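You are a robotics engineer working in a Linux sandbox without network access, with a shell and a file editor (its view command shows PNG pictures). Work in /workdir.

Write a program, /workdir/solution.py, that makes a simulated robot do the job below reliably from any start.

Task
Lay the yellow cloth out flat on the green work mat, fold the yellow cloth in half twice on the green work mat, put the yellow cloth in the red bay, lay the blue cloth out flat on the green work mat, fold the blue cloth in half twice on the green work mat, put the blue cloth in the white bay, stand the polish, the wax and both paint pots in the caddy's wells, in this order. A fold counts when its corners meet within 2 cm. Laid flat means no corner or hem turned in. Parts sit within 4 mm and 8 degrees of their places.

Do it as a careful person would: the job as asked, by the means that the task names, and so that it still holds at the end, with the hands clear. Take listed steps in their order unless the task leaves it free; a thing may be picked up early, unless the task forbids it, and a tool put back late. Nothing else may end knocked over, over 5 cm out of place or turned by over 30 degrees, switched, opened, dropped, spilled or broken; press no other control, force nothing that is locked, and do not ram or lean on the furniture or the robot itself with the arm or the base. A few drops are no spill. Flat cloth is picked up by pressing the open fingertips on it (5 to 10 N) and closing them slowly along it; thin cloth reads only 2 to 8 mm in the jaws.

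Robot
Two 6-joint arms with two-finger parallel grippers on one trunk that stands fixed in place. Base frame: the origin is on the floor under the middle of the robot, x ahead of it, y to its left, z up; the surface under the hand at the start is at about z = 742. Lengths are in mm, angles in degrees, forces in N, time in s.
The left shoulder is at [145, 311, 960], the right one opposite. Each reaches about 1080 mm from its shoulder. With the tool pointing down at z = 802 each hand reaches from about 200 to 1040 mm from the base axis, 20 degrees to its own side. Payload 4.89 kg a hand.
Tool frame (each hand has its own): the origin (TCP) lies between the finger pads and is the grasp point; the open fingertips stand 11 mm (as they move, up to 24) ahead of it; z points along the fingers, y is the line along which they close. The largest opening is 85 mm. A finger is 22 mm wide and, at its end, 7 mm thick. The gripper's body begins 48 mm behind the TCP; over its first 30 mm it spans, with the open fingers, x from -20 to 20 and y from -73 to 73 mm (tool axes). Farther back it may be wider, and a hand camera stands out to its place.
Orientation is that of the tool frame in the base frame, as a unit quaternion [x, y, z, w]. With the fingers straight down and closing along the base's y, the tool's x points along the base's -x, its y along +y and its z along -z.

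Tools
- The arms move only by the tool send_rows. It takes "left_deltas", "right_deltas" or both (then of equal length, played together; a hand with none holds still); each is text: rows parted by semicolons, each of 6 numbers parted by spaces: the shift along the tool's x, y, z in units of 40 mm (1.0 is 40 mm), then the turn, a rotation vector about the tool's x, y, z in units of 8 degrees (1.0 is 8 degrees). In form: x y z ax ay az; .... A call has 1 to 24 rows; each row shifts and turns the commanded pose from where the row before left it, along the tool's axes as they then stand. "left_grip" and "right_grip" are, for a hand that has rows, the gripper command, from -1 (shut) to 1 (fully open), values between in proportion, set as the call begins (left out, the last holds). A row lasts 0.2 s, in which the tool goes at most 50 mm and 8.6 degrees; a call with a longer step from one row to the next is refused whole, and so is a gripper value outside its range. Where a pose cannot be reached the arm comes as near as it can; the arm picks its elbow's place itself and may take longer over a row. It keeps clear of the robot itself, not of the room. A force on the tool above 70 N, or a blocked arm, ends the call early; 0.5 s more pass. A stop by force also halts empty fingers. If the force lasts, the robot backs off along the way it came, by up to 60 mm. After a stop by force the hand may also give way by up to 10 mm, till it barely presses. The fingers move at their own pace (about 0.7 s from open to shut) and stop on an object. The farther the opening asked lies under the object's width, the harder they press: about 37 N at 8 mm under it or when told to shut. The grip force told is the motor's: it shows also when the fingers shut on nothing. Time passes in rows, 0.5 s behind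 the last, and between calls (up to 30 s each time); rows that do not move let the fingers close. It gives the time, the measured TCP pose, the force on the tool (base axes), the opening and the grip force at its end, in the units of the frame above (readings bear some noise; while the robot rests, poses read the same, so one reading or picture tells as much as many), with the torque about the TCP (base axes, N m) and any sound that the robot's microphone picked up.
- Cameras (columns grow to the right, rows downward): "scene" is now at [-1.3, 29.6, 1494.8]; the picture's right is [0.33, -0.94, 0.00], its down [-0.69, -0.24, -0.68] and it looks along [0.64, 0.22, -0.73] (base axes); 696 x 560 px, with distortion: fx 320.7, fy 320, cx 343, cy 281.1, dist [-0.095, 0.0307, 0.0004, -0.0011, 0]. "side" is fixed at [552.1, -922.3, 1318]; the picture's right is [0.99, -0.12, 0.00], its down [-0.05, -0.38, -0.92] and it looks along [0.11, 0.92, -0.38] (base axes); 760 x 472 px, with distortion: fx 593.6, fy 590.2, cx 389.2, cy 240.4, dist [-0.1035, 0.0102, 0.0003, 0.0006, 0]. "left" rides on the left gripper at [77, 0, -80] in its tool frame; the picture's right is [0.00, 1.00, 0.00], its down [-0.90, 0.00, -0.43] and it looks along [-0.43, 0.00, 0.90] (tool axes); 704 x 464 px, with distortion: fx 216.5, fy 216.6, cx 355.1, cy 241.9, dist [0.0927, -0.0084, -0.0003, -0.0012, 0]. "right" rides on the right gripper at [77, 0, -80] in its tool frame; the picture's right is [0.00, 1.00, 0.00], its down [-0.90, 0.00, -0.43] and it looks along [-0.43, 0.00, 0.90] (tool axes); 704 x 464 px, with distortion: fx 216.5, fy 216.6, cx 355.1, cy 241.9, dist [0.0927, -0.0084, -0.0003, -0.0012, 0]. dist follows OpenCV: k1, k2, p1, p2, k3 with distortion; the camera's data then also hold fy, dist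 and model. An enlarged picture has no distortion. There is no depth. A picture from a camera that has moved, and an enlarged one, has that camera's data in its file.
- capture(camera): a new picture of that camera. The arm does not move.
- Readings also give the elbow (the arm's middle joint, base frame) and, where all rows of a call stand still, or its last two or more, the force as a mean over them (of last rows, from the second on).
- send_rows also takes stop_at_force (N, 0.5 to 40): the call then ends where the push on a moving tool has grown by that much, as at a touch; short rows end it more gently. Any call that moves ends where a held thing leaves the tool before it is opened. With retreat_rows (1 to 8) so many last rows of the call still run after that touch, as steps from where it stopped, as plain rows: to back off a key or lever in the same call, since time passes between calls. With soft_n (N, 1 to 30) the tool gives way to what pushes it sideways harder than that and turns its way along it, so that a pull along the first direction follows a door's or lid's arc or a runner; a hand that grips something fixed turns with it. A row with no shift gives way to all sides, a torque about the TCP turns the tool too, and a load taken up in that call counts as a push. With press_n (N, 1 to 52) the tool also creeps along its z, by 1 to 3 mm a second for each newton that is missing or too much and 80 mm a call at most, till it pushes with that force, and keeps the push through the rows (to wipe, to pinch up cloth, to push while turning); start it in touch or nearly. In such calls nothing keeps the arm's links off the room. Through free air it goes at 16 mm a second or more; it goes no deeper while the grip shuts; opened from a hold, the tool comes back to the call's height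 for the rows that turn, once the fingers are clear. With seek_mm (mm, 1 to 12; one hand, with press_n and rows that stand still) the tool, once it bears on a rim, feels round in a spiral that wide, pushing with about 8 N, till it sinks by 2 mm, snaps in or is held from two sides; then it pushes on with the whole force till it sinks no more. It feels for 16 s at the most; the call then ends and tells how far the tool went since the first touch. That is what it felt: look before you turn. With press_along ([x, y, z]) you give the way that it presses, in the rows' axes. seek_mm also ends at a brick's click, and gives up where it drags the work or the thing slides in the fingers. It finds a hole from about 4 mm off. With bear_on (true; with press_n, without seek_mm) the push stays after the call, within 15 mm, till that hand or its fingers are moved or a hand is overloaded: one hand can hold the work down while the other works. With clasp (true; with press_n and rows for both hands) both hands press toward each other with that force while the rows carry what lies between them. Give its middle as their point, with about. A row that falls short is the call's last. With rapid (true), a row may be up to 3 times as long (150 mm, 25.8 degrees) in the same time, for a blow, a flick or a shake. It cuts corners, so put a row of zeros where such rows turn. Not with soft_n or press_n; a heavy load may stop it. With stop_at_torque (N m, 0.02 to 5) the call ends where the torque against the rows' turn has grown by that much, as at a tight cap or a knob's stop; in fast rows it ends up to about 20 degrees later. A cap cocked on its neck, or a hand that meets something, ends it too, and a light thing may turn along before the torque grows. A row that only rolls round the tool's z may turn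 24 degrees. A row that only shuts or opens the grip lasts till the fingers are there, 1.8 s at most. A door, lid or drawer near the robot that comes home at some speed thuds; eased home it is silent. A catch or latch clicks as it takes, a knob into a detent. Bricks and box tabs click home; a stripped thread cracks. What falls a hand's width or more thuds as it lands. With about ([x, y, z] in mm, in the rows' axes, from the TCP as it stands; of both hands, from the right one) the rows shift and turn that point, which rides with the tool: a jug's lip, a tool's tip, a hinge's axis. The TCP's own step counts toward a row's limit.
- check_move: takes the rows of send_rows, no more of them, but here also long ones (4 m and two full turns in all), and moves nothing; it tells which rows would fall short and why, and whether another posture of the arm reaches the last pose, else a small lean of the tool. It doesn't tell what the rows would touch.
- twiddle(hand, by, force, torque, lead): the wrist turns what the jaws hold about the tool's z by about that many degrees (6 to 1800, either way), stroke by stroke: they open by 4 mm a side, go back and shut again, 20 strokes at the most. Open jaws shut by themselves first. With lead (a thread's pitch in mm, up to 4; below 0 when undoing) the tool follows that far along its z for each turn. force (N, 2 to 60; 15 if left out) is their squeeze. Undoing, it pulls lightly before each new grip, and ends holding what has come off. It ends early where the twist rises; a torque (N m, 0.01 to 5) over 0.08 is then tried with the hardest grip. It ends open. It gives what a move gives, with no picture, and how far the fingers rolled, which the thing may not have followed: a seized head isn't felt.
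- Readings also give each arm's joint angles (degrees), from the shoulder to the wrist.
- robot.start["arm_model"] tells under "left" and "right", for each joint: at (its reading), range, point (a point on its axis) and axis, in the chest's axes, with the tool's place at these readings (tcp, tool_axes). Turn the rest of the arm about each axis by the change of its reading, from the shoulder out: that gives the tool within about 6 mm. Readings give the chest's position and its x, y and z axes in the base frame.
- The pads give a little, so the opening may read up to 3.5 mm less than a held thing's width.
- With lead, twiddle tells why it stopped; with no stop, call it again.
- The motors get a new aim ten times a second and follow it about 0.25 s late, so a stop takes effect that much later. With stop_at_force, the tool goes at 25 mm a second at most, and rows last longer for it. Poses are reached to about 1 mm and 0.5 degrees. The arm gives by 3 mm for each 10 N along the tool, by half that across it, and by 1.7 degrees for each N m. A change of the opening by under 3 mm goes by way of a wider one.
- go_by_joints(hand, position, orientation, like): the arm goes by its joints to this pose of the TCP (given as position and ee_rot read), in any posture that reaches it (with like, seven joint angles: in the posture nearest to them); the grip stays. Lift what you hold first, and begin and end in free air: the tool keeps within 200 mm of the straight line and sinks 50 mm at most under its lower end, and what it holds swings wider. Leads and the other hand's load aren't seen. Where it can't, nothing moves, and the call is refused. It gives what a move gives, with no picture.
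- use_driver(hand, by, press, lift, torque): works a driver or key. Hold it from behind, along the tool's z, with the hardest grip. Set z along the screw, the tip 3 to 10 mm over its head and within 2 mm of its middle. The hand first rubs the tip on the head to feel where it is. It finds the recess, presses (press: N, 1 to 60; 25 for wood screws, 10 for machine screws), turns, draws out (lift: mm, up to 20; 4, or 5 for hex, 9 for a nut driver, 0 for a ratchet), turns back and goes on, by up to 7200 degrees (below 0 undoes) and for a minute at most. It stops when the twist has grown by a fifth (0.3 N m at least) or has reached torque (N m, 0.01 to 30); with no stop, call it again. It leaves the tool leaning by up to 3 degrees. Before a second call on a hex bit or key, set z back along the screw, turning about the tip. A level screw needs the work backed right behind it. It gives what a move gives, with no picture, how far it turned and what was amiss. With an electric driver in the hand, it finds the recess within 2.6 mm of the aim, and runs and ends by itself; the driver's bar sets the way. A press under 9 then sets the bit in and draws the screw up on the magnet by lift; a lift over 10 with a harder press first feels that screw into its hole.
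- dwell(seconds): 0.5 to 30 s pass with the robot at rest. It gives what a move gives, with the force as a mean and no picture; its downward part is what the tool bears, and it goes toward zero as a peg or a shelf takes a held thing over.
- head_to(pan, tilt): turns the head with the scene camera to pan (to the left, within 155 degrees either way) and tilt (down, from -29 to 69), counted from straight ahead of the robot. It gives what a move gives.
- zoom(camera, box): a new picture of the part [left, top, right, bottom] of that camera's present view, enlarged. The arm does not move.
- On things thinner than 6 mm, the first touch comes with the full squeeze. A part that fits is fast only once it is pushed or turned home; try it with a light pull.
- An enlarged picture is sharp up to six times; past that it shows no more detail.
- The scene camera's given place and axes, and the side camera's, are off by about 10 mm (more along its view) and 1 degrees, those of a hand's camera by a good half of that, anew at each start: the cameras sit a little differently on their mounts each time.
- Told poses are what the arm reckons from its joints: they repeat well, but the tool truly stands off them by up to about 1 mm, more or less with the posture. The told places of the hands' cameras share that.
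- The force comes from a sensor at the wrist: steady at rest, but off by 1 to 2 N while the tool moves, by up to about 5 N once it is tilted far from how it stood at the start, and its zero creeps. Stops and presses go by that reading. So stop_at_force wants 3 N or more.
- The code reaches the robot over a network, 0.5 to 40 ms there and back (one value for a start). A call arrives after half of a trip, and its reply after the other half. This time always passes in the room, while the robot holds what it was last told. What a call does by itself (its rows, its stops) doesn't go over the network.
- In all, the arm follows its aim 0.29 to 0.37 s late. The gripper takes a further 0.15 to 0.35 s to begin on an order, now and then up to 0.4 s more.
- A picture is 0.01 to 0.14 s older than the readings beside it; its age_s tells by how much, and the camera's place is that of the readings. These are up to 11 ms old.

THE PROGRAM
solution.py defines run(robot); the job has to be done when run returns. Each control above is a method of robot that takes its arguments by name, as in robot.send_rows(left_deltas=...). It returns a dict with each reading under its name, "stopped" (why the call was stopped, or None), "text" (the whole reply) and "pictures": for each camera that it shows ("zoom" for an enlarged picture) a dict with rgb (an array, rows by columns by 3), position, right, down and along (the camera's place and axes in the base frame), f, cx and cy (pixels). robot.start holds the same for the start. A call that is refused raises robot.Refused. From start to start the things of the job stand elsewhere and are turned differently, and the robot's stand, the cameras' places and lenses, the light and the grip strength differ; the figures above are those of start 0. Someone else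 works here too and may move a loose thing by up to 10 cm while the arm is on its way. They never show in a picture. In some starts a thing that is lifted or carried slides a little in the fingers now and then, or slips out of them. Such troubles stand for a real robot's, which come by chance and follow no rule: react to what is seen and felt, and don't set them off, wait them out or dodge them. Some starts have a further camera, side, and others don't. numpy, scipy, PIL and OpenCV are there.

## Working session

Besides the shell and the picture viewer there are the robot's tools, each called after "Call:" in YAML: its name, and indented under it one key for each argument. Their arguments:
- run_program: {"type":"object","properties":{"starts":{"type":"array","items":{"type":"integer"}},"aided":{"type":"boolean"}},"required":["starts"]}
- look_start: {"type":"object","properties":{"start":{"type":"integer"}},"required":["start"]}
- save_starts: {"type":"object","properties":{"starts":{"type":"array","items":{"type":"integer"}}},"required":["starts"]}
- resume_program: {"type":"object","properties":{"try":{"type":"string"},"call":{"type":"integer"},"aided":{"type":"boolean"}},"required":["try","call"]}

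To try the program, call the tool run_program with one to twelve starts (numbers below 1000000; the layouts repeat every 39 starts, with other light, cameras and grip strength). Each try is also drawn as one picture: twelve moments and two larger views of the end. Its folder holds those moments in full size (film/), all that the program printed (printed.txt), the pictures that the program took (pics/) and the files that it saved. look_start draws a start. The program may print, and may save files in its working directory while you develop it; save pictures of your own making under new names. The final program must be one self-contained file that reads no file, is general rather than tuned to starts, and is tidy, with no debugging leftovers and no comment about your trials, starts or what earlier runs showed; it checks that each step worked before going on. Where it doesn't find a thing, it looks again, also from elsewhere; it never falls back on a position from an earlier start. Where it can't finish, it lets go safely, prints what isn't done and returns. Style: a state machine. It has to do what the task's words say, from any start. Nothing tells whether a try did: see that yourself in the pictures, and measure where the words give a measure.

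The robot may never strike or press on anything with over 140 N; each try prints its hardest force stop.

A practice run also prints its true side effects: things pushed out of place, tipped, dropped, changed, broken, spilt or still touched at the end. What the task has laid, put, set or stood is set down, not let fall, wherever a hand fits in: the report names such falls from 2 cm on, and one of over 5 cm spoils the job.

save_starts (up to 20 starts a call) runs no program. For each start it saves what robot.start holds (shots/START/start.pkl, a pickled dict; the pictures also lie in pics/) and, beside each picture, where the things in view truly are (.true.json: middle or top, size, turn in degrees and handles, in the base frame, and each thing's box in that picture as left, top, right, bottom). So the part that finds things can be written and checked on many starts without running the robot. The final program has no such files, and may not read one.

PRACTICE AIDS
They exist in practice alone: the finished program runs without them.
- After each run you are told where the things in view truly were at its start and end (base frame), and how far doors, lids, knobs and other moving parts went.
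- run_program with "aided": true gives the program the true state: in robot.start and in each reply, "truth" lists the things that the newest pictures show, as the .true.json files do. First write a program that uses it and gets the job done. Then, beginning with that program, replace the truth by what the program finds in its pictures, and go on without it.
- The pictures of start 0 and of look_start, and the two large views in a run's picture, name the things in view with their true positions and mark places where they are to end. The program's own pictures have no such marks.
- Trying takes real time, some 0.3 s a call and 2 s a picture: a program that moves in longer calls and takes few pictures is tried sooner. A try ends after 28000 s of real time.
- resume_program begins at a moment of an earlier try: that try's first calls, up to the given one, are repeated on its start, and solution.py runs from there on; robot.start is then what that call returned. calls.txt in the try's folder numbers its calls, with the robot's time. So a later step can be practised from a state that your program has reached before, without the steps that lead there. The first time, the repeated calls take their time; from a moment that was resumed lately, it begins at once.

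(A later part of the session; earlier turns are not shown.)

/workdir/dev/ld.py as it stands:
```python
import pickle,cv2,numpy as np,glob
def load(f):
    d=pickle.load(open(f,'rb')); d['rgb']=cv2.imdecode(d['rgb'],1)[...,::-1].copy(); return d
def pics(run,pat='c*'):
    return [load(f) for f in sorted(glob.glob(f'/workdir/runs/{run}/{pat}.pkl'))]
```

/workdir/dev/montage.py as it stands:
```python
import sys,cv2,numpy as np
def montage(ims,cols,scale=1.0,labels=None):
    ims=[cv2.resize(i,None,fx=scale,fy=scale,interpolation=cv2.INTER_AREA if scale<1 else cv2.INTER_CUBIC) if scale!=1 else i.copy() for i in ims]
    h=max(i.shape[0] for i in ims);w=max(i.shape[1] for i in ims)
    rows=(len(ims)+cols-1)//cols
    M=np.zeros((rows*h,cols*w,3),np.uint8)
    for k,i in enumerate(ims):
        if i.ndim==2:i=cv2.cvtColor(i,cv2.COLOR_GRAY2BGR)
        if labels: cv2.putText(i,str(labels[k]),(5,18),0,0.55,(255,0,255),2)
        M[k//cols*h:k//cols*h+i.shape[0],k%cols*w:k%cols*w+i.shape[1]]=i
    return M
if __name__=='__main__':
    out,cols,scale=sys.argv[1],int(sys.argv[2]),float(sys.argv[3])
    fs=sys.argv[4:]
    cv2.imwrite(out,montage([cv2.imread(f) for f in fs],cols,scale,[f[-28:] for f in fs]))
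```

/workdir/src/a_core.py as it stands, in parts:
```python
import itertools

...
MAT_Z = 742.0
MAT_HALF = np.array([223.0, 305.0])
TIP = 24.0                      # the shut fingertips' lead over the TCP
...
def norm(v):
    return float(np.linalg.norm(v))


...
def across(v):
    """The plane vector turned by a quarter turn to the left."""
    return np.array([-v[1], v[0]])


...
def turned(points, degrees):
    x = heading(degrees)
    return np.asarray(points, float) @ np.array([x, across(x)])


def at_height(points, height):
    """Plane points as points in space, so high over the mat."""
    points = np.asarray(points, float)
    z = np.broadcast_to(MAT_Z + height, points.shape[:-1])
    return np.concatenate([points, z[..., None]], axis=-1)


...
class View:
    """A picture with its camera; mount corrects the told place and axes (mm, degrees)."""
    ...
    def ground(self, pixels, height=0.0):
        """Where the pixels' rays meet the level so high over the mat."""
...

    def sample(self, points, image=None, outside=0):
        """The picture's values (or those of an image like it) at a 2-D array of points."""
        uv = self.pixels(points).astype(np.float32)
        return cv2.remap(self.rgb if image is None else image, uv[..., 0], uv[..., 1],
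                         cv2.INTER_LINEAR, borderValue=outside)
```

View /tmp/m.png

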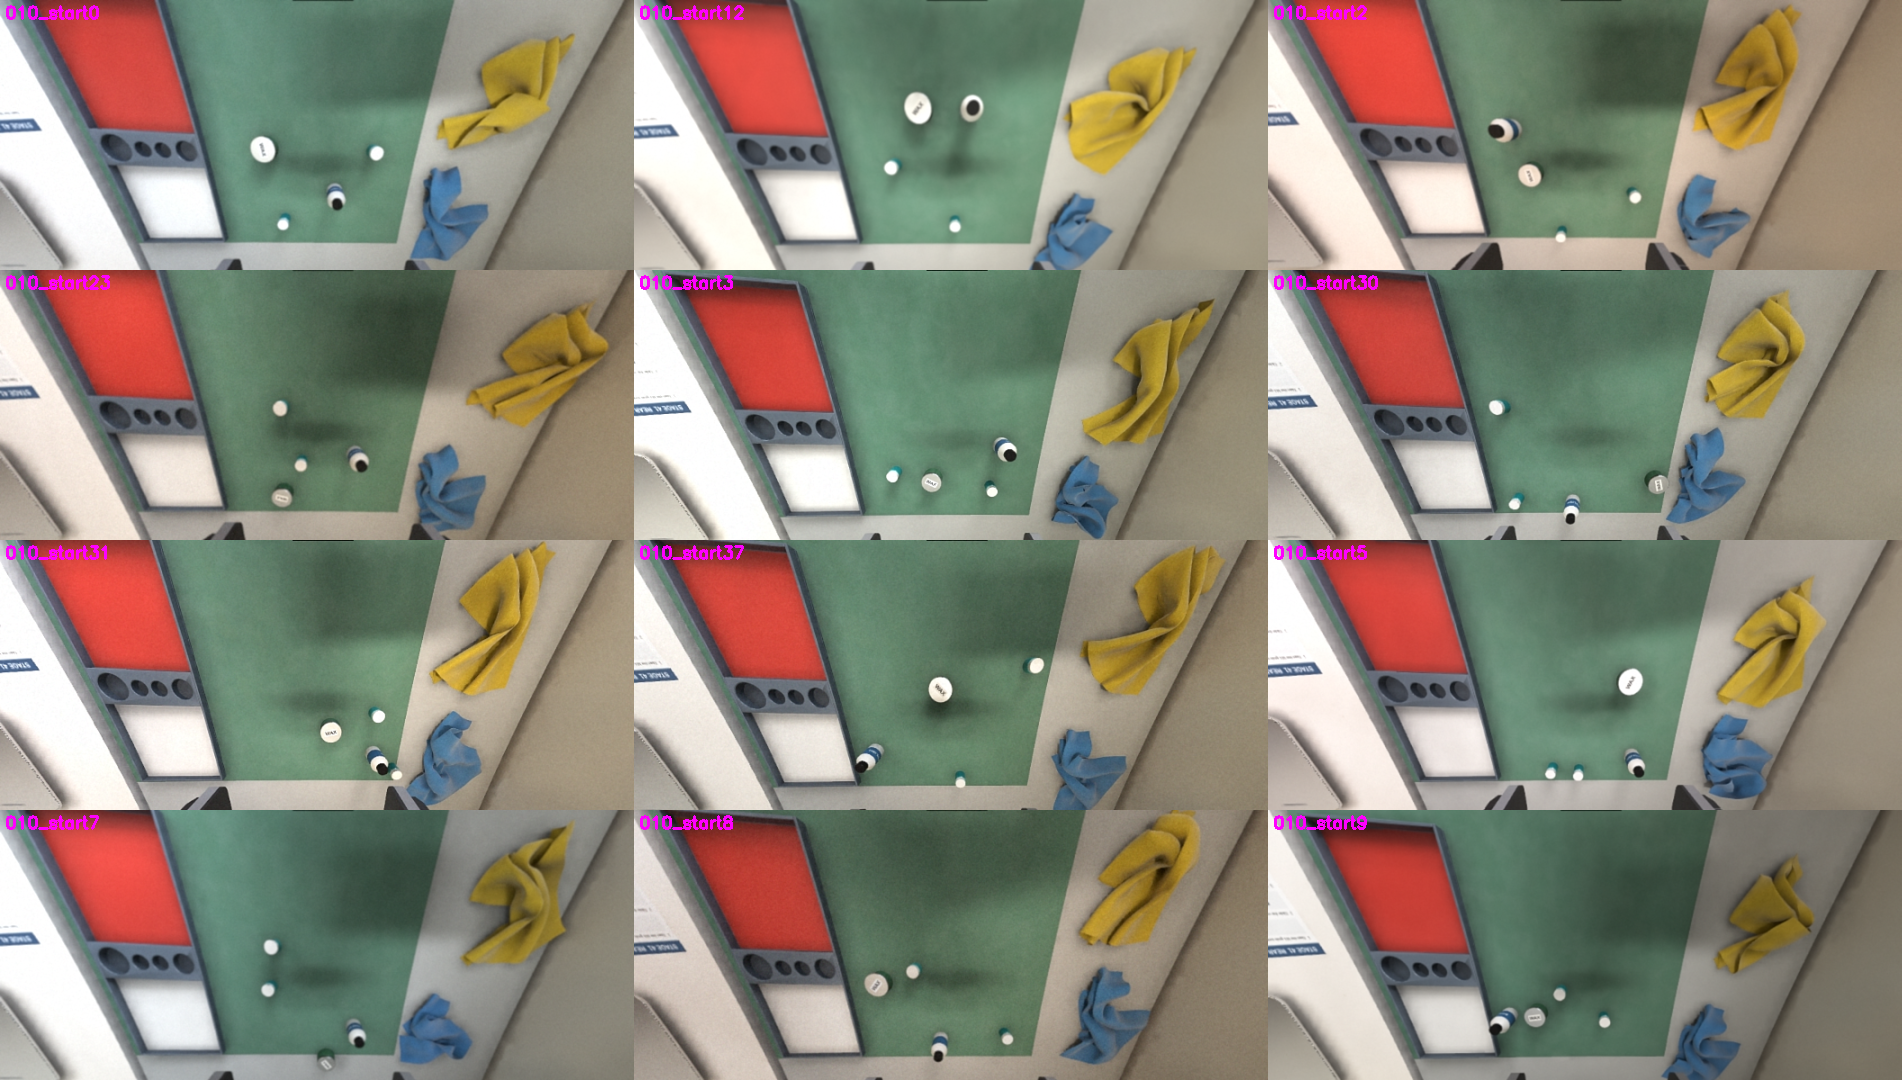

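```bash
cd /workdir && cat > src/b_survey.py <<'E'


# ---------------------------------------------------------------- colours

HUES = {"red": (-18, 18, 0.45), "yellow": (38, 68, 0.5), "green": (100, 168, 0.14),
        "teal": (168, 196, 0.45), "blue": (196, 228, 0.36)}


def colour_mask(rgb, colour):
    hue, saturation, value = cv2.split(cv2.cvtColor(rgb.astype(np.float32), cv2.COLOR_RGB2HSV))
    low, high, least = HUES[colour]
    return ((hue - low) % 360 < high - low) & (saturation > least) & (value > 25)


def chroma(rgb, colour):
    """A measure of the colour that shade leaves nearly alone."""
    r, g, b = np.moveaxis(rgb.astype(np.float32), -1, 0)
    lead = {"green": g - (r + b) / 2, "yellow": r - b, "blue": b - g, "red": r - g}[colour]
    return lead / (r + g + b + 10)


def grid(centre, half, pitch):
    """Plane points round a centre: rows go along x, columns along y."""
    half = np.broadcast_to(half, 2)
    axes = [c + pitch * np.arange(-int(h / pitch), int(h / pitch) + 1) for c, h in zip(centre, half)]
    return np.stack(np.meshgrid(*axes, indexing="ij"), axis=-1)


def peak(profiles):
    """Each row's highest value and its place, to a fraction of a sample."""
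    at = np.clip(profiles.argmax(axis=1), 1, profiles.shape[1] - 2)
    a, b, c = (profiles[np.arange(len(profiles)), at + k] for k in (-1, 0, 1))
    return b, at + np.clip((c - a) / 2 / np.maximum(2 * b - a - c, 1e-9), -1, 1)


# ---------------------------------------------------------------- the mat

class Frame:
    """The place and turn of something that lies on the table."""

    def __init__(self, centre, yaw=0.0):
        self.centre, self.yaw = np.array(centre, float), float(yaw)

    def at(self, offsets):
        return self.centre + turned(offsets, self.yaw)

    def offsets(self, points):
        return turned(np.asarray(points, float) - self.centre, -self.yaw)


def find_mat(view):
    """The mat's rough place, from a picture of the whole table."""
    pitch = 5.0
    points = grid([700, 100], [650, 900], pitch)
    top = view.sample(at_height(points, 0))
    found = (colour_mask(top, "green") | colour_mask(top, "red")).astype(np.float32)
    cover = cv2.blur(found, tuple((2 * MAT_HALF[::-1] / pitch).astype(int)),
                     borderType=cv2.BORDER_CONSTANT)
    if cover.max() < 0.4:
        return None
    return Frame(points[cover > 0.99 * cover.max()].mean(axis=0))


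def mat_edge_pixels(view, mat, reach):
    """Pixels on the mat's edges, each with its edge's outward normal in the mat's frame."""
    steps = np.linspace(-reach - 8, reach + 8, int(2 * reach + 17))
    pixels, normals = [], []
    for normal in np.array([[1.0, 0], [-1, 0], [0, 1]]):
        along = np.linspace(-0.96, 0.96, 60)[:, None] * across(normal)
        lines = ((normal + along) * MAT_HALF)[:, None] + steps[:, None] * normal
        points = at_height(mat.at(lines), 0)
        rgb = view.sample(points).astype(np.float32)
        green = cv2.GaussianBlur(rgb[..., 1] - (rgb[..., 0] + rgb[..., 2]) / 2, (9, 1), 1.5)
        at = np.clip(peak(-np.gradient(green, axis=1))[1], 7, len(steps) - 8)
        rows, inner, outer = np.arange(len(at)), at.astype(int) - 6, at.astype(int) + 7
        is_mat, shown = colour_mask(rgb, "green"), view.shows(points)
        good = (is_mat[rows, inner] & ~is_mat[rows, outer] & shown[rows, inner] & shown[rows, outer]
                & (np.abs(steps[0] + at) < reach))
        edge = lines[:, 0] + at[:, None] * normal
        pixels.append(view.pixels(at_height(mat.at(edge[good]), 0)))
        normals.append(np.tile(normal, (good.sum(), 1)))
    return np.concatenate(pixels), np.concatenate(normals)


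def calibrate(pictures, mat):
    """Fits the hand camera's mount and the mat's frame to the mat's edges in several pictures.

    Returns both, and the share of the edge points that agree with them.
    """
    fit = np.r_[np.zeros(6), mat.centre, mat.yaw]
    for reach in (60, 25, 8, 5):
        edges = [mat_edge_pixels(View(p, fit[:6]), Frame(fit[6:8], fit[8]), reach) for p in pictures]

        def misses(x):
            frame = Frame(x[6:8], x[8])
            gaps = [((frame.offsets(View(p, x[:6]).ground(pixels)) - normals * MAT_HALF)
                     * normals).sum(axis=1) for p, (pixels, normals) in zip(pictures, edges)]
            return np.concatenate(gaps + [x[:3] / 4, x[3:6] / 0.5])

        fit = least_squares(misses, fit, loss="soft_l1" if reach > 10 else "cauchy",
                            f_scale=reach / 10).x
    agreeing = np.abs(misses(fit)) < 1.5
    return fit[:6], Frame(fit[6:8], fit[8]), agreeing.sum() / max(len(agreeing), 200)
E
python3 - <<'E'
import re
s=open('/workdir/src/a_core.py').read()
s=s.replace('''    def sample(self, points''','''    def shows(self, points):
        """Which of the points lie within the picture."""
        uv = self.pixels(points)
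        return ((uv > 2) & (uv < self.size - 3)).all(axis=-1)

    def sample(self, points''')
open('/workdir/src/a_core.py','w').write(s)
E
cat > dev/sol.py <<'E'
import glob,sys
sys.path.insert(0,'/workdir/dev')
exec(''.join(open(f).read() for f in sorted(glob.glob('/workdir/src/*.py'))))
from ld import *
from montage import montage
import os,pickle,json,time
np.set_printoptions(suppress=True, precision=1, linewidth=200)
def runs(p): return sorted([r for r in os.listdir('/workdir/runs') if r.startswith(p)],key=lambda r:(r[:3],int(r.split('start')[1].split('_')[0])))
E
python3 - <<'E'
exec(open('/workdir/dev/sol.py').read())
errs=[];sides={'yellow cloth':[],'blue cloth':[]}
for n in range(39):
    st=pickle.load(open(f'/workdir/shots/{n}/start.pkl','rb'))
    T={}
    for f in glob.glob(f'/workdir/shots/{n}/pics/*.true.json'):
        J=json.load(open(f)); J=J if isinstance(J,list) else J.get('things',J)
        for t in J: T[t['name']]=t
    m=find_mat(View(st['pictures']['scene']))
    errs.append(None if m is None else (m.centre-T['green work mat']['top'][:2]).round().tolist())
    for k in sides:
        if k in T:
            c=np.array(T[k]['own_corners']); sides[k].append([max(np.linalg.norm(c-np.roll(c,1,0),axis=1)),max(np.linalg.norm(c-np.roll(c,2,0),axis=1))])
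print(errs); print({k:np.max(v,0) for k,v in sides.items()})
for r in runs('010'):
    P=pics(r,'c*left')[1:5]; sc=pics(r,'c*scene')[0]; m=find_mat(View(sc)); t=time.time()
    mo,mat,q=calibrate(P,m); print(r,mo,mat.centre-P[0]['truth']['green work mat']['top'][:2],round(mat.yaw,2),round(q,2),round(time.time()-t,1))
E
```

```text
[[7.0, 5.0], [-16.0, -9.0], [-20.0, 15.0], [12.0, 6.0], [-3.0, -3.0], [-2.0, -4.0], [-10.0, -5.0], [-5.0, 22.0], [11.0, -1.0], [-4.0, -18.0], [-7.0, 19.0], [-3.0, 8.0], [11.0, 2.0], [-7.0, -9.0], [18.0, 4.0], [-22.0, -13.0], [-1.0, 17.0], [14.0, 6.0], [-1.0, 7.0], [15.0, 10.0], [-15.0, -8.0], [-16.0, 5.0], [-35.0, -12.0], [-2.0, -4.0], [-13.0, 1.0], [-4.0, 15.0], [-41.0, -20.0], [-13.0, -1.0], [-2.0, 1.0], [3.0, 22.0], [-3.0, 7.0], [-2.0, 1.0], [12.0, 4.0], [-12.0, -2.0], [15.0, -6.0], [10.0, 21.0], [8.0, -7.0], [0.0, 8.0], [15.0, 15.0]]
{'yellow cloth': array([201.5, 200.4]), 'blue cloth': array([221.7, 255.2])}
010_start0 [-4.2 -1.9 16.6 -0.4  0.1  0.1] [-0.7 -2.1] -0.51 0.98 0.6
010_start2 [ 2.4  3.6  7.2 -1.   1.1  0.4] [-1.9 -1.1] -0.54 0.98 0.6
010_start3 [ 1.6 -6.3  2.8  0.1 -0.5  0.5] [-0.1 -0.1] -0.5 0.98 0.7
010_start5 [-7.4  4.   8.7 -0.4 -0.6  1. ] [-1.2 -1.4] -0.71 0.99 0.6
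010_start7 [ 2.6 -2.3 15.1  0.2 -0.  -0. ] [1.2 1.2] -0.45 0.95 0.7
010_start8 [-4.4 -7.1  9.6  0.1 -0.2  0.6] [-2.1  0.5] -0.46 0.95 0.7
010_start9 [-5.  -5.4  2.6  0.5 -0.2  0.7] [-0.3 -0.1] -0.52 0.99 0.8
010_start12 [ 0.9 -2.8 14.  -0.3 -0.5  0.5] [-0.   0.2] -0.52 1.0 0.7
010_start23 [-6.5  2.5 20.8 -0.4  0.   0.3] [0.6 0.1] -0.7 0.94 0.6
010_start30 [-0.3 -3.   3.4 -0.3  0.2  0.2] [1.  1.5] -0.27 0.99 0.6
010_start31 [ 5.   6.  15.1 -0.3 -0.2  0.8] [-0.5  0.4] -0.62 0.98 0.6
010_start37 [ 5.8 -6.2 10.7 -0.1 -0.5  1.1] [-1.   0.2] -0.98 0.96 0.6
```

```bash
cd /workdir && python3 - <<'E'
exec(open('/workdir/dev/sol.py').read())
ims=[]
for r in runs('010'):
    P=pics(r,'c*left')[1:6]; sc=pics(r,'c*scene')[0]; m=find_mat(View(sc))
    mo,mat,q=calibrate(P,m); c=np.array(P[0]['truth']['green work mat']['top'][:2])
    edges=[mat_edge_pixels(View(p,mo),mat,6) for p in P]
    def misses(x):
        frame=Frame(x[6:8],x[8])
        gaps=[((frame.offsets(View(p,x[:6]).ground(px))-n*(MAT_HALF+x[9:11]))*n).sum(1) for p,(px,n) in zip(P,edges)]
        return np.concatenate(gaps+[x[:3]/4,x[3:6]/.5,[(x[7]-c[1])*10]])
    f=least_squares(misses,np.r_[mo,mat.centre,mat.yaw,0,0],loss='cauchy',f_scale=.5)
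    print(r,P[0]['truth']['green work mat']['size'],f.x[:6],f.x[6:8]-c,f.x[8].round(2),f.x[9:],np.median(abs(misses(f.x))).round(2),[len(e[0]) for e in edges])
    if r.endswith('t0'):
        for p,(px,n) in zip(P,edges):
            im=p['rgb'][...,::-1].copy()
            for u in px: cv2.circle(im,tuple(np.round(u).astype(int)),1,(0,0,255),-1)
            ims.append(im[:300])
cv2.imwrite('/tmp/m.png',montage(ims,2,1.0))
E
```

```text
010_start0 [610.0, 446.0] [-3.7  0.4  9.6 -0.4  0.2 -0.3] [-0.6 -0. ] -0.08 [4.  1.3] 0.27 [96, 92, 136, 79, 18]
010_start2 [610.0, 446.0] [ 2.6  6.1 -0.  -0.9  1.2 -0.1] [-1.7 -0. ] -0.06 [4.  2.2] 0.23 [94, 88, 124, 76, 5]
010_start3 [610.0, 446.0] [ 2.2 -3.8 -5.1  0.1 -0.4  0.1] [-0.  0.] -0.05 [4.4 3.6] 0.27 [99, 104, 139, 81, 5]
010_start5 [610.0, 446.0] [-7.2  8.8 -5.7 -0.3 -0.2  0. ] [-1.  0.] 0.29 [7.9 5.1] 0.21 [92, 90, 135, 76, 2]
010_start7 [610.0, 446.0] [ 2.8 -0.5  8.4  0.2  0.1 -0.4] [1.3 0. ] -0.04 [3.7 4.3] 0.31 [95, 95, 136, 80, 19]
010_start8 [610.0, 446.0] [-2.9 -4.1  2.4  0.2 -0.2  0.2] [-1.9  0. ] -0.04 [4.2 4.4] 0.37 [95, 99, 133, 76, 13]
010_start9 [610.0, 446.0] [-4.6 -3.  -5.3  0.6 -0.1  0.2] [-0.2 -0. ] -0.0 [4.3 3.6] 0.19 [100, 104, 140, 82, 6]
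010_start12 [610.0, 446.0] [ 0.8 -0.5  7.3 -0.2 -0.3  0.1] [0. 0.] -0.1 [3.8 3.5] 0.21 [98, 92, 138, 79, 15]
010_start23 [610.0, 446.0] [-6.   3.9 16.2 -0.4  0.1 -0. ] [ 0.7 -0. ] -0.38 [2.5 2.3] 0.34 [97, 90, 136, 79, 1]
010_start30 [610.0, 446.0] [ 0.5 -0.7 -3.8 -0.3  0.3 -0.2] [ 1.2 -0. ] 0.17 [4. 5.] 0.24 [89, 94, 128, 69, 18]
010_start31 [610.0, 446.0] [ 5.8  9.4  5.2 -0.2 -0.   0.1] [-0.2  0. ] 0.1 [5.5 5.1] 0.27 [91, 89, 131, 75, 3]
010_start37 [610.0, 446.0] [ 6.  -5.8  8.2 -0.1 -0.4  0.8] [-0.9 -0. ] -0.73 [1.3 1.2] 0.28 [97, 96, 133, 79, 5]
```

View /tmp/m.png

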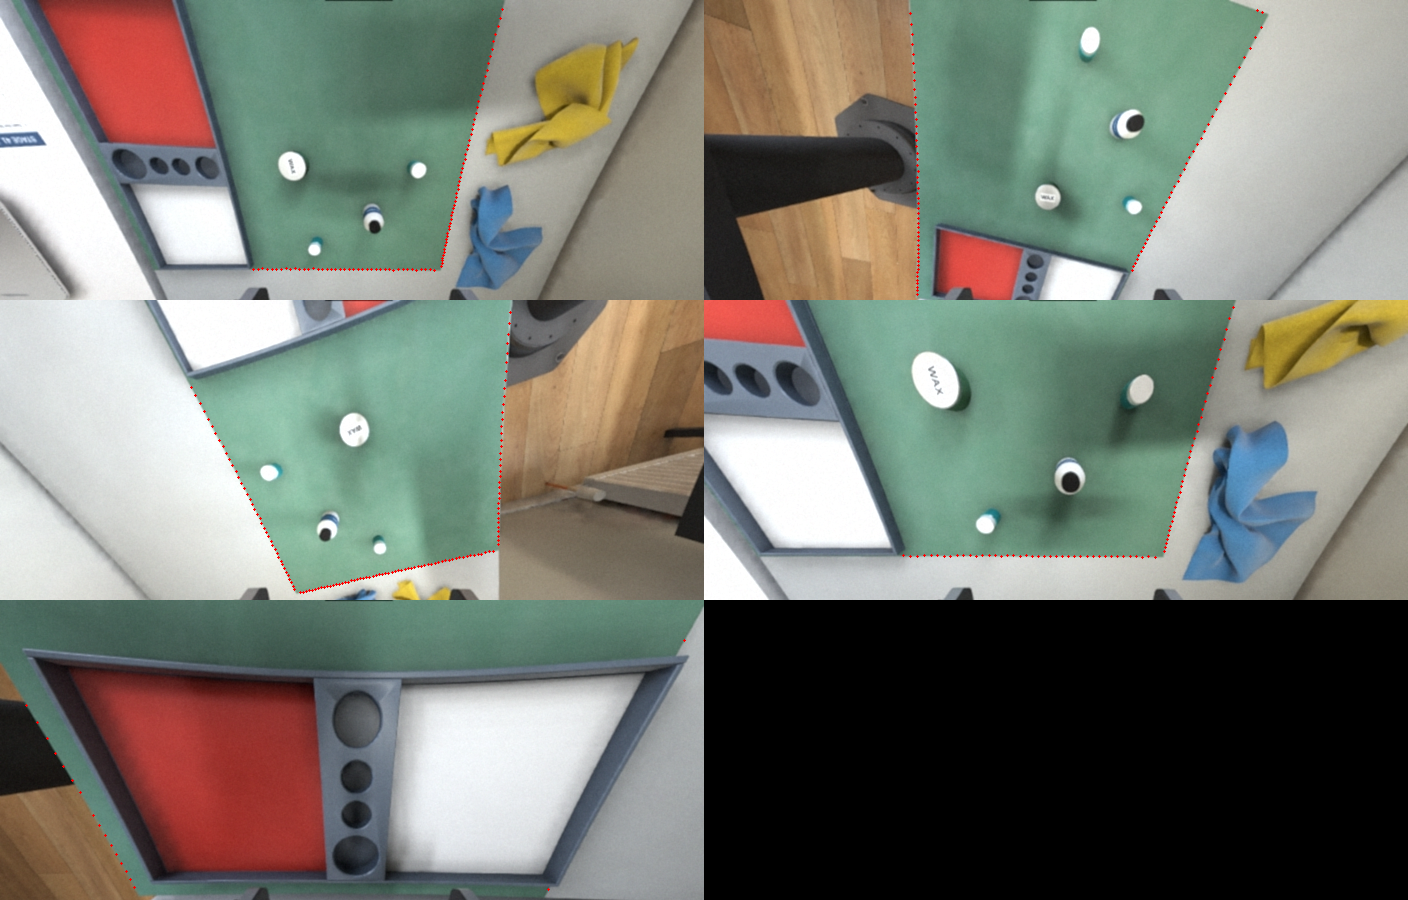

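```bash
cd /workdir && sed -i 's/\[223.0, 305.0\]/[227.0, 309.0]/' src/a_core.py && python3 - <<'E'
exec(open('/workdir/dev/sol.py').read())
for r in runs('010'):
    P=pics(r,'c*left')[1:6]; sc=pics(r,'c*scene')[0]; m=find_mat(View(sc))
    mo,mat,q=calibrate(P,m); c=np.array(P[0]['truth']['green work mat']['top'][:2])
    edges=[mat_edge_pixels(View(p,mo),mat,6) for p in P]
    def V(p,x):
        v=View(p,x[:6]); v.focal=v.focal*(1+x[9]/100); v.centre=v.centre+x[10:12]; return v
    def misses(x,w):
        frame=Frame(x[6:8],x[8])
        gaps=[((frame.offsets(V(p,x).ground(px))-n*(MAT_HALF))*n).sum(1) for p,(px,n) in zip(P,edges)]
        return np.concatenate(gaps+[x[:3]/8,x[3:6]/1,x[9:]*w])
    out=[]
    for w in ([100,100,100],[0.01,100,100],[0.01,.01,.01]):
        f=least_squares(misses,np.r_[mo,mat.centre,mat.yaw,0,0,0],loss='cauchy',f_scale=.5,args=(np.array(w),))
        out.append(f"{f.x[2]:.1f} {f.x[6:8]-c} {f.x[8]:.2f} {f.x[9:]} {f.cost:.1f}")
    print(r,' | '.join(out))
E
```

```text
010_start0 9.5 [-0.6 -2.7] -0.04 [-0. -0. -0.] 26.1 | 9.9 [-0.6 -2.7] -0.02 [-0.1 -0.  -0. ] 26.0 | 9.8 [-0.6 -2.7] -0.01 [-0.1 -0.2 -0.4] 25.7
010_start2 -0.2 [-1.7 -1.8] 0.00 [ 0.  0. -0.] 20.1 | -0.6 [-1.7 -1.8] -0.02 [ 0.1  0.  -0. ] 20.0 | -0.8 [-1.7 -1.8] 0.04 [ 0.2  0.1 -0.5] 19.6
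010_start3 -4.6 [ 0.1 -0.7] -0.01 [ 0.  0. -0.] 25.8 | -5.7 [ 0.  -0.7] -0.05 [ 0.3  0.  -0. ] 24.6 | -5.9 [ 0.1 -0.6] -0.00 [ 0.4 -0.1 -0.7] 23.5
010_start5 1.4 [-0.9 -2.3] -0.08 [ 0. -0. -0.] 19.7 | 0.8 [-1.  -2.3] -0.10 [ 0.1 -0.  -0. ] 19.4 | 0.7 [-1.  -2.2] -0.08 [ 0.2 -0.3 -0.8] 18.2
010_start7 8.1 [1.2 0.6] -0.06 [-0. -0. -0.] 35.0 | 8.7 [1.3 0.6] -0.03 [-0.2 -0.   0. ] 34.5 | 8.8 [1.2 0.6] -0.07 [-0.2 -0.2 -0. ] 34.4
010_start8 2.7 [-1.7  0.2] 0.05 [ 0. -0. -0.] 40.3 | 1.6 [-1.8  0.2] 0.00 [ 0.3 -0.  -0. ] 39.7 | 1.4 [-2.1  0.4] -0.15 [ 0.4 -1.4 -1. ] 36.7
010_start9 -4.8 [-0.1 -0.7] 0.03 [ 0. -0.  0.] 19.9 | -5.6 [-0.1 -0.7] 0.01 [ 0.2 -0.   0. ] 19.3 | -5.5 [-0.3 -0.7] -0.05 [ 0.2 -0.4 -0.1] 18.9
010_start12 6.9 [ 0.1 -0.4] -0.06 [-0. -0.  0.] 19.8 | 7.1 [ 0.1 -0.4] -0.06 [-0.1 -0.   0. ] 19.8 | 7.1 [ 0.1 -0.4] -0.08 [-0.1 -0.1  0.1] 19.7
010_start23 13.7 [ 0.8 -0.7] -0.14 [ 0.  0. -0.] 35.0 | 13.3 [ 0.7 -0.6] -0.17 [ 0.1  0.  -0. ] 35.0 | 13.2 [ 0.8 -0.7] -0.09 [ 0.1  0.3 -0.2] 34.8
010_start30 -3.8 [1.2 1. ] 0.14 [ 0. -0.  0.] 22.6 | -4.1 [1.2 1. ] 0.13 [ 0.1 -0.  -0. ] 22.5 | -4.1 [1.1 1. ] 0.08 [ 0.1 -0.4 -0.2] 22.1
010_start31 7.9 [-0.3 -0.3] -0.11 [ 0. -0.  0.] 23.5 | 7.7 [-0.3 -0.3] -0.13 [ 0.1 -0.   0. ] 23.5 | 7.8 [-0.4 -0.2] -0.19 [ 0.  -0.3  0.3] 23.3
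010_start37 2.8 [-0.5 -0.9] -0.02 [ 0. -0.  0.] 29.7 | 1.3 [-0.7 -0.8] -0.14 [ 0.4  0.  -0. ] 28.4 | 1.3 [-0.6 -0.8] -0.10 [ 0.4  0.1 -0.2] 28.3
```

```bash
cd /workdir && python3 - <<'E'
exec(open('/workdir/dev/sol.py').read())
C={}
for r in runs('010'):
    P=pics(r,'c*left')[1:6]; sc=pics(r,'c*scene')[0]; m=find_mat(View(sc))
    mo,mat,q=calibrate(P,m); C[r]=(mo,mat.centre,mat.yaw)
pickle.dump(C,open('/tmp/cal.pkl','wb'))
ims=[]
for r in runs('010')[:12:2]:
    Z=pics(r,'c*zoom'); T=pics(r,'c*left')[1]; mo=C[r][0]
    ts=[Z[1]['truth']['polish bottle'],Z[2]['truth']['wax tin']]
    pos=np.array(Z[3]['readings']['left_position'][:2]); ts.append(min(Z[3]['pots'],key=lambda t:norm(t['centre'][:2]-pos)))
    for z,t,h in zip(Z[1:],ts,(88,36,40)):
        im=View(z,mo).sample(at_height(grid(t['centre'][:2],35,.25),h))[...,::-1].copy()
        cv2.drawMarker(im,(140,140),(0,0,255)); ims.append(im)
cv2.imwrite('/tmp/m.png',montage(ims,6))
ims=[]
for r in runs('010')[:12:2]:
    p=pics(r,'c*left')[5]; c=p['truth']['polishing caddy']['centre'][:2]
    im=View(p,C[r][0]).sample(at_height(grid(c,(50,100),.33333),20))[...,::-1].copy(); cv2.drawMarker(im,(300,150),(0,0,255)); ims.append(im)
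cv2.imwrite('/tmp/m2.png',montage(ims,3))
E
```

```text
(no output)
```

View /tmp/m.png

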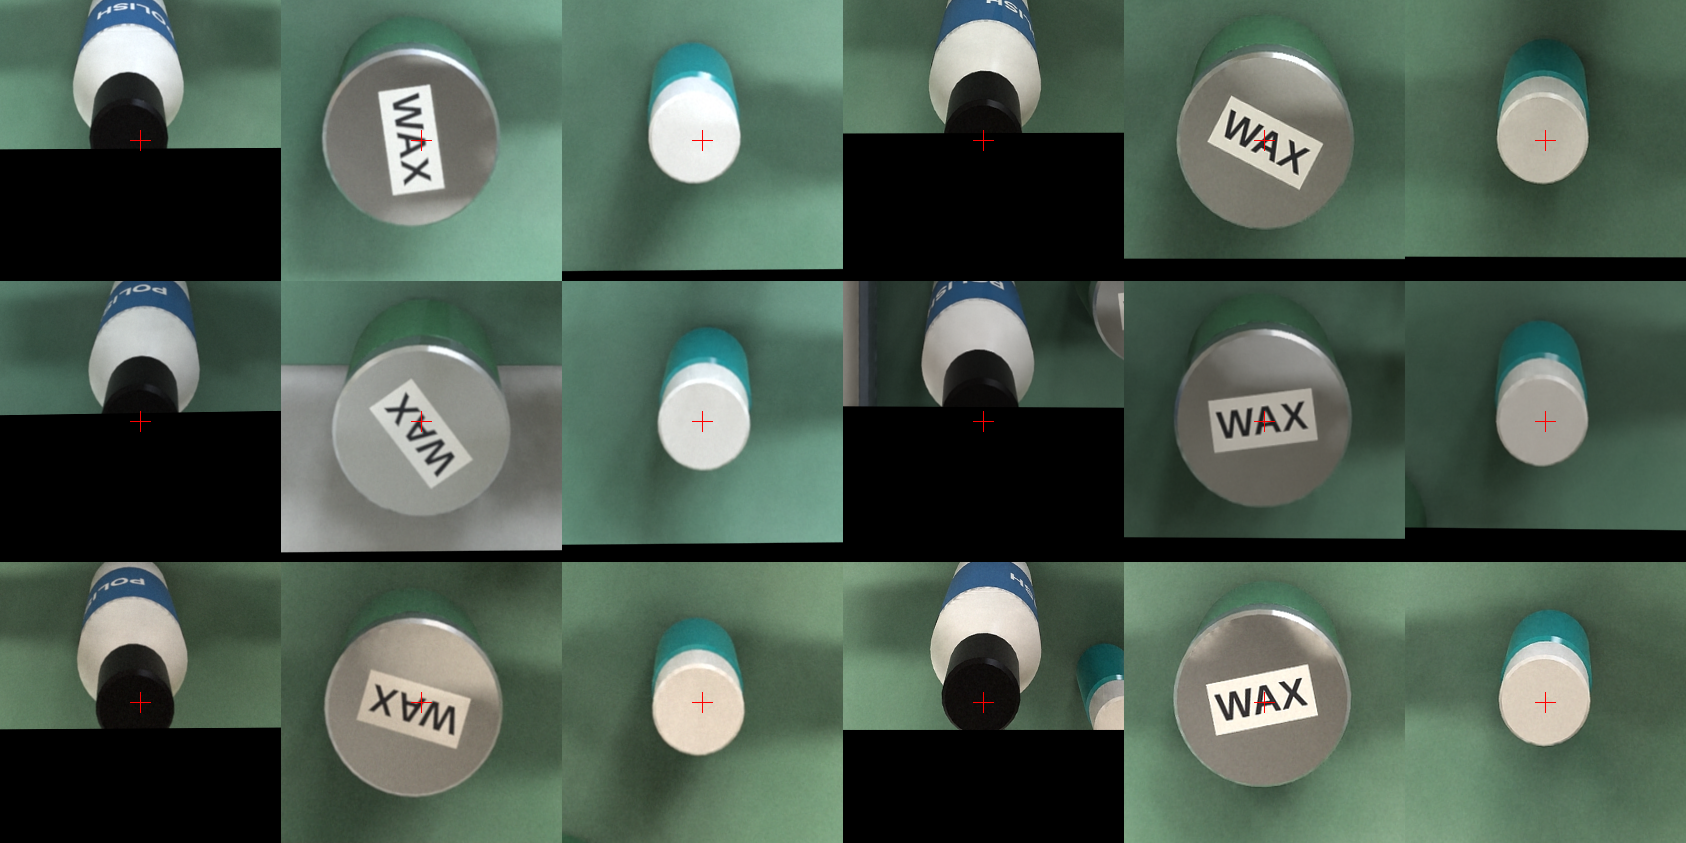

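View /tmp/m2.png

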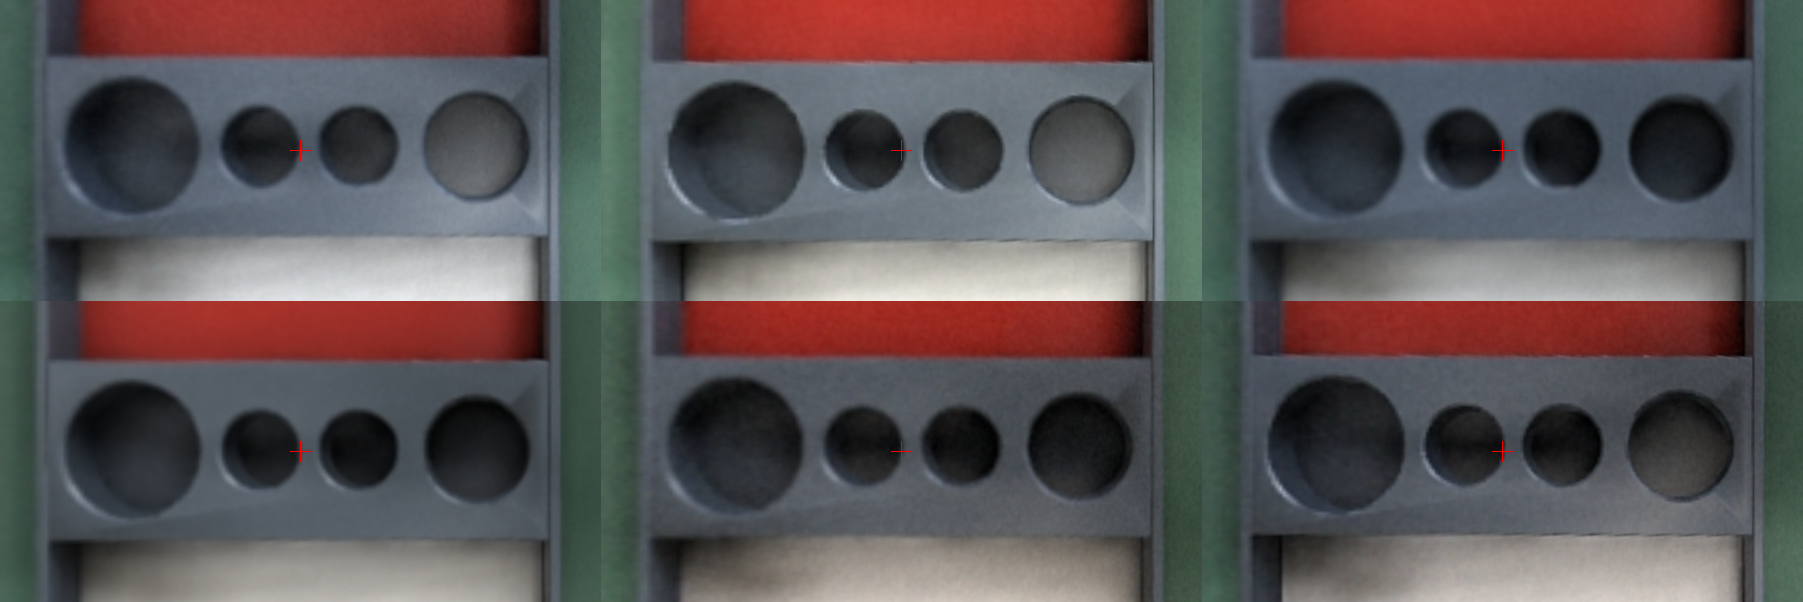

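```bash
cd /workdir && cat > src/c_things.py <<'E'


# ---------------------------------------------------------------- the caddy and its supplies

Kind = namedtuple("Kind", "name radius height lid grip band band_height")
POLISH = Kind("polish", 16.5, 88.0, 9.7, 36.0, "blue", 35.0)
WAX = Kind("wax", 22.0, 36.0, 22.0, 20.0, "green", 14.0)
POT = Kind("paint pot", 12.5, 40.0, 11.4, 20.0, "teal", 16.0)

CADDY_OFFSET = np.array([13.0, -192.0])         # where it usually stands in the mat's frame
CADDY_HALF = np.array([202.0, 88.0])
CADDY_TOP, CADDY_FLOOR = 20.0, 4.0
BAYS = {"yellow": np.array([-114.0, 0.0]), "blue": np.array([114.0, 0.0])}
BAY_HALF = 83.0
WELLS = ((POLISH, 58.7), (WAX, -55.5), (POT, -13.2), (POT, 19.6))


def ring_score(image, radius):
    """For each pixel, how well the image's edges follow a circle round it (1 at best)."""
    level = np.log(cv2.GaussianBlur(image.astype(np.float32), (0, 0), 0.8) + 20)
    slope = cv2.Sobel(level, -1, 1, 0) + 1j * cv2.Sobel(level, -1, 0, 1)
    field = (slope ** 2).sum(axis=-1) / ((np.abs(slope) ** 2).sum(axis=-1) + 0.25)
    span = np.arange(-int(radius) - 3, int(radius) + 4)
    spot = span + 1j * span[:, None]
    ring = np.exp(-0.5 * (np.abs(spot) - radius) ** 2)
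    kernel = ring / ring.sum() * np.exp(2j * np.angle(spot))
    return sum(cv2.filter2D(part(field).astype(np.float32), -1, part(kernel).astype(np.float32))
               for part in (np.real, np.imag))


def disc_mean(values, radius):
    disc = cv2.getStructuringElement(cv2.MORPH_ELLIPSE, (2 * int(radius) + 1,) * 2)
    return cv2.filter2D(values.astype(np.float32), -1, disc / disc.sum())


def supply_score(view, kind, points, pitch):
    """How well the picture fits such a thing standing at each point, and where it can tell."""
    tops = at_height(points, kind.height)
    top = view.sample(tops)
    _, saturation, value = cv2.split(cv2.cvtColor(top.astype(np.float32), cv2.COLOR_RGB2HSV))
    if kind is POLISH:
        lid_like = value < 55
    else:
        lid_like = (saturation < 0.3) & ~colour_mask(top, "green") & (value > 70)
    score = np.maximum(ring_score(top, kind.lid / pitch), 0) * disc_mean(lid_like, 0.85 * kind.lid / pitch)
    toward = view.place[:2] - points
    distance = np.linalg.norm(toward, axis=-1, keepdims=True) + 1e-6
    side = view.sample(at_height(points + kind.radius * toward / distance, kind.band_height))
    banded = disc_mean(colour_mask(side, kind.band), 2 / pitch)
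    aslant = np.clip(((distance[..., 0] - kind.radius) / (view.place[2] - MAT_Z) - 0.12) / 0.15, 0, 1)
    score *= 1 - 0.7 * aslant * (1 - np.minimum(2 * banded, 1))
    return score, disc_mean(view.shows(tops), kind.lid / pitch + 2) > 0.99


def find_supplies(views, kind, centre, half, pitch, count=1):
    """Up to so many places near the centre where a thing of that kind stands, the surest first."""
    points = grid(centre, np.add(half, kind.lid + 5), pitch)
    scores, shown = map(np.array, zip(*(supply_score(v, kind, points, pitch) for v in views)))
    score = (scores * shown).sum(axis=0) / np.maximum(shown.sum(axis=0), min(len(views), 2))
    places = []
    while len(places) < count and score.max() > 0.3:
        best = points.reshape(-1, 2)[score.argmax()]
        gap = np.linalg.norm(points - best, axis=-1)
        weight = np.maximum(score - 0.8 * score.max(), 0) * (gap < 4 * pitch)
        places.append((points * weight[..., None]).sum(axis=(0, 1)) / weight.sum())
        SC.append(score.max())
        score[gap < 1.8 * kind.radius] = 0
    SC.append(-score.max())
    return places
SC=[]
E
sed -i 's/^import itertools/import itertools\nfrom collections import namedtuple/' src/a_core.py
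python3 - <<'E'
exec(open('/workdir/dev/sol.py').read())
C=pickle.load(open('/tmp/cal.pkl','rb'))
for r in runs('010'):
    P=pics(r,'c*left')[1:5]; mo,c,yaw=C[r]; V=[View(p,mo) for p in P]; T=P[-1]['truth']; pots=P[0]['pots']
    out=[];t=time.time()
    for kind,n,ts in ((POLISH,1,[T['polish bottle']]),(WAX,1,[T['wax tin']]),(POT,2,pots)):
        SC.clear(); f=find_supplies(V,kind,c+[50,50],(280,380),1.5,n)
        out.append(f"{[round(min(norm(p-t['centre'][:2]) for p in f),1) if f else None for t in ts]} {np.round(np.array(SC)*100)}")
    print(r,*out,round(time.time()-t,1))
E
```

```text
010_start0 [3.8] [71. -8.] [2.0] [ 90. -38.] [2.6, 3.1] [ 81.  79. -21.] 2.4
010_start2 [1.5] [69. -5.] [2.1] [ 92. -38.] [3.2, 3.7] [ 73.  62. -18.] 2.3
010_start3 [2.0] [ 73. -11.] [0.3] [ 89. -24.] [2.1, 0.8] [ 90.  79. -13.] 2.4
010_start5 [5.2] [ 60. -10.] [2.7] [ 88. -28.] [3.6, 3.5] [ 80.  79. -23.] 2.2
010_start7 [1.5] [ 68. -17.] [1.6] [ 39. -28.] [1.1, 1.2] [ 90.  88. -10.] 2.8
010_start8 [4.2] [ 65. -14.] [1.8] [ 89. -26.] [2.5, 2.6] [ 89.  80. -16.] 2.6
010_start9 [2.0] [ 59. -12.] [0.5] [ 91. -25.] [1.0, 1.7] [ 91.  89. -13.] 2.1
010_start12 [1.4] [54. -6.] [0.5] [ 93. -34.] [1.3, 0.2] [ 87.  83. -32.] 2.3
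010_start23 [2.4] [ 39. -12.] [1.2] [ 87. -22.] [0.8, 0.8] [ 83.  71. -11.] 2.4
010_start30 [2.5] [ 69. -12.] [0.9] [ 61. -28.] [2.2, 2.7] [ 89.  74. -11.] 2.2
010_start31 [3.0] [56. -8.] [1.4] [ 90. -25.] [1.8, 1.5] [ 65.  43. -20.] 2.3
010_start37 [2.1] [ 60. -12.] [1.1] [ 91. -24.] [3.4, 1.3] [ 73.  60. -30.] 2.1
```

```bash
cd /workdir && python3 - <<'E'
exec(open('/workdir/dev/sol.py').read())
C=pickle.load(open('/tmp/cal.pkl','rb'))
ims=[];lab=[]
for r,kind,name in (('010_start7',WAX,'wax tin'),('010_start30',WAX,'wax tin'),('010_start23',POLISH,'polish bottle'),('010_start31',POT,None),('010_start0',WAX,'fp'),('010_start12',POT,'fp')):
    P=pics(r,'c*left')[1:5]; mo,c,yaw=C[r]; V=[View(p,mo) for p in P]; T=P[-1]['truth']; pots=P[0]['pots']
    f=find_supplies(V,kind,c+[50,50],(280,380),1.5,3); q=f[-1] if name in(None,'fp') else f[0]
    for v in V:
        g=grid(q,45,1.5); s,sh=supply_score(v,kind,g,1.5)
        ims.append(v.sample(at_height(grid(q,45,.4),kind.height))[...,::-1]); lab.append(f'{s[28:33,28:33].max():.2f} {sh[30,30]}')
cv2.imwrite('/tmp/m.png',montage(ims,8,1,lab))
E
```

```text
(no output)
```

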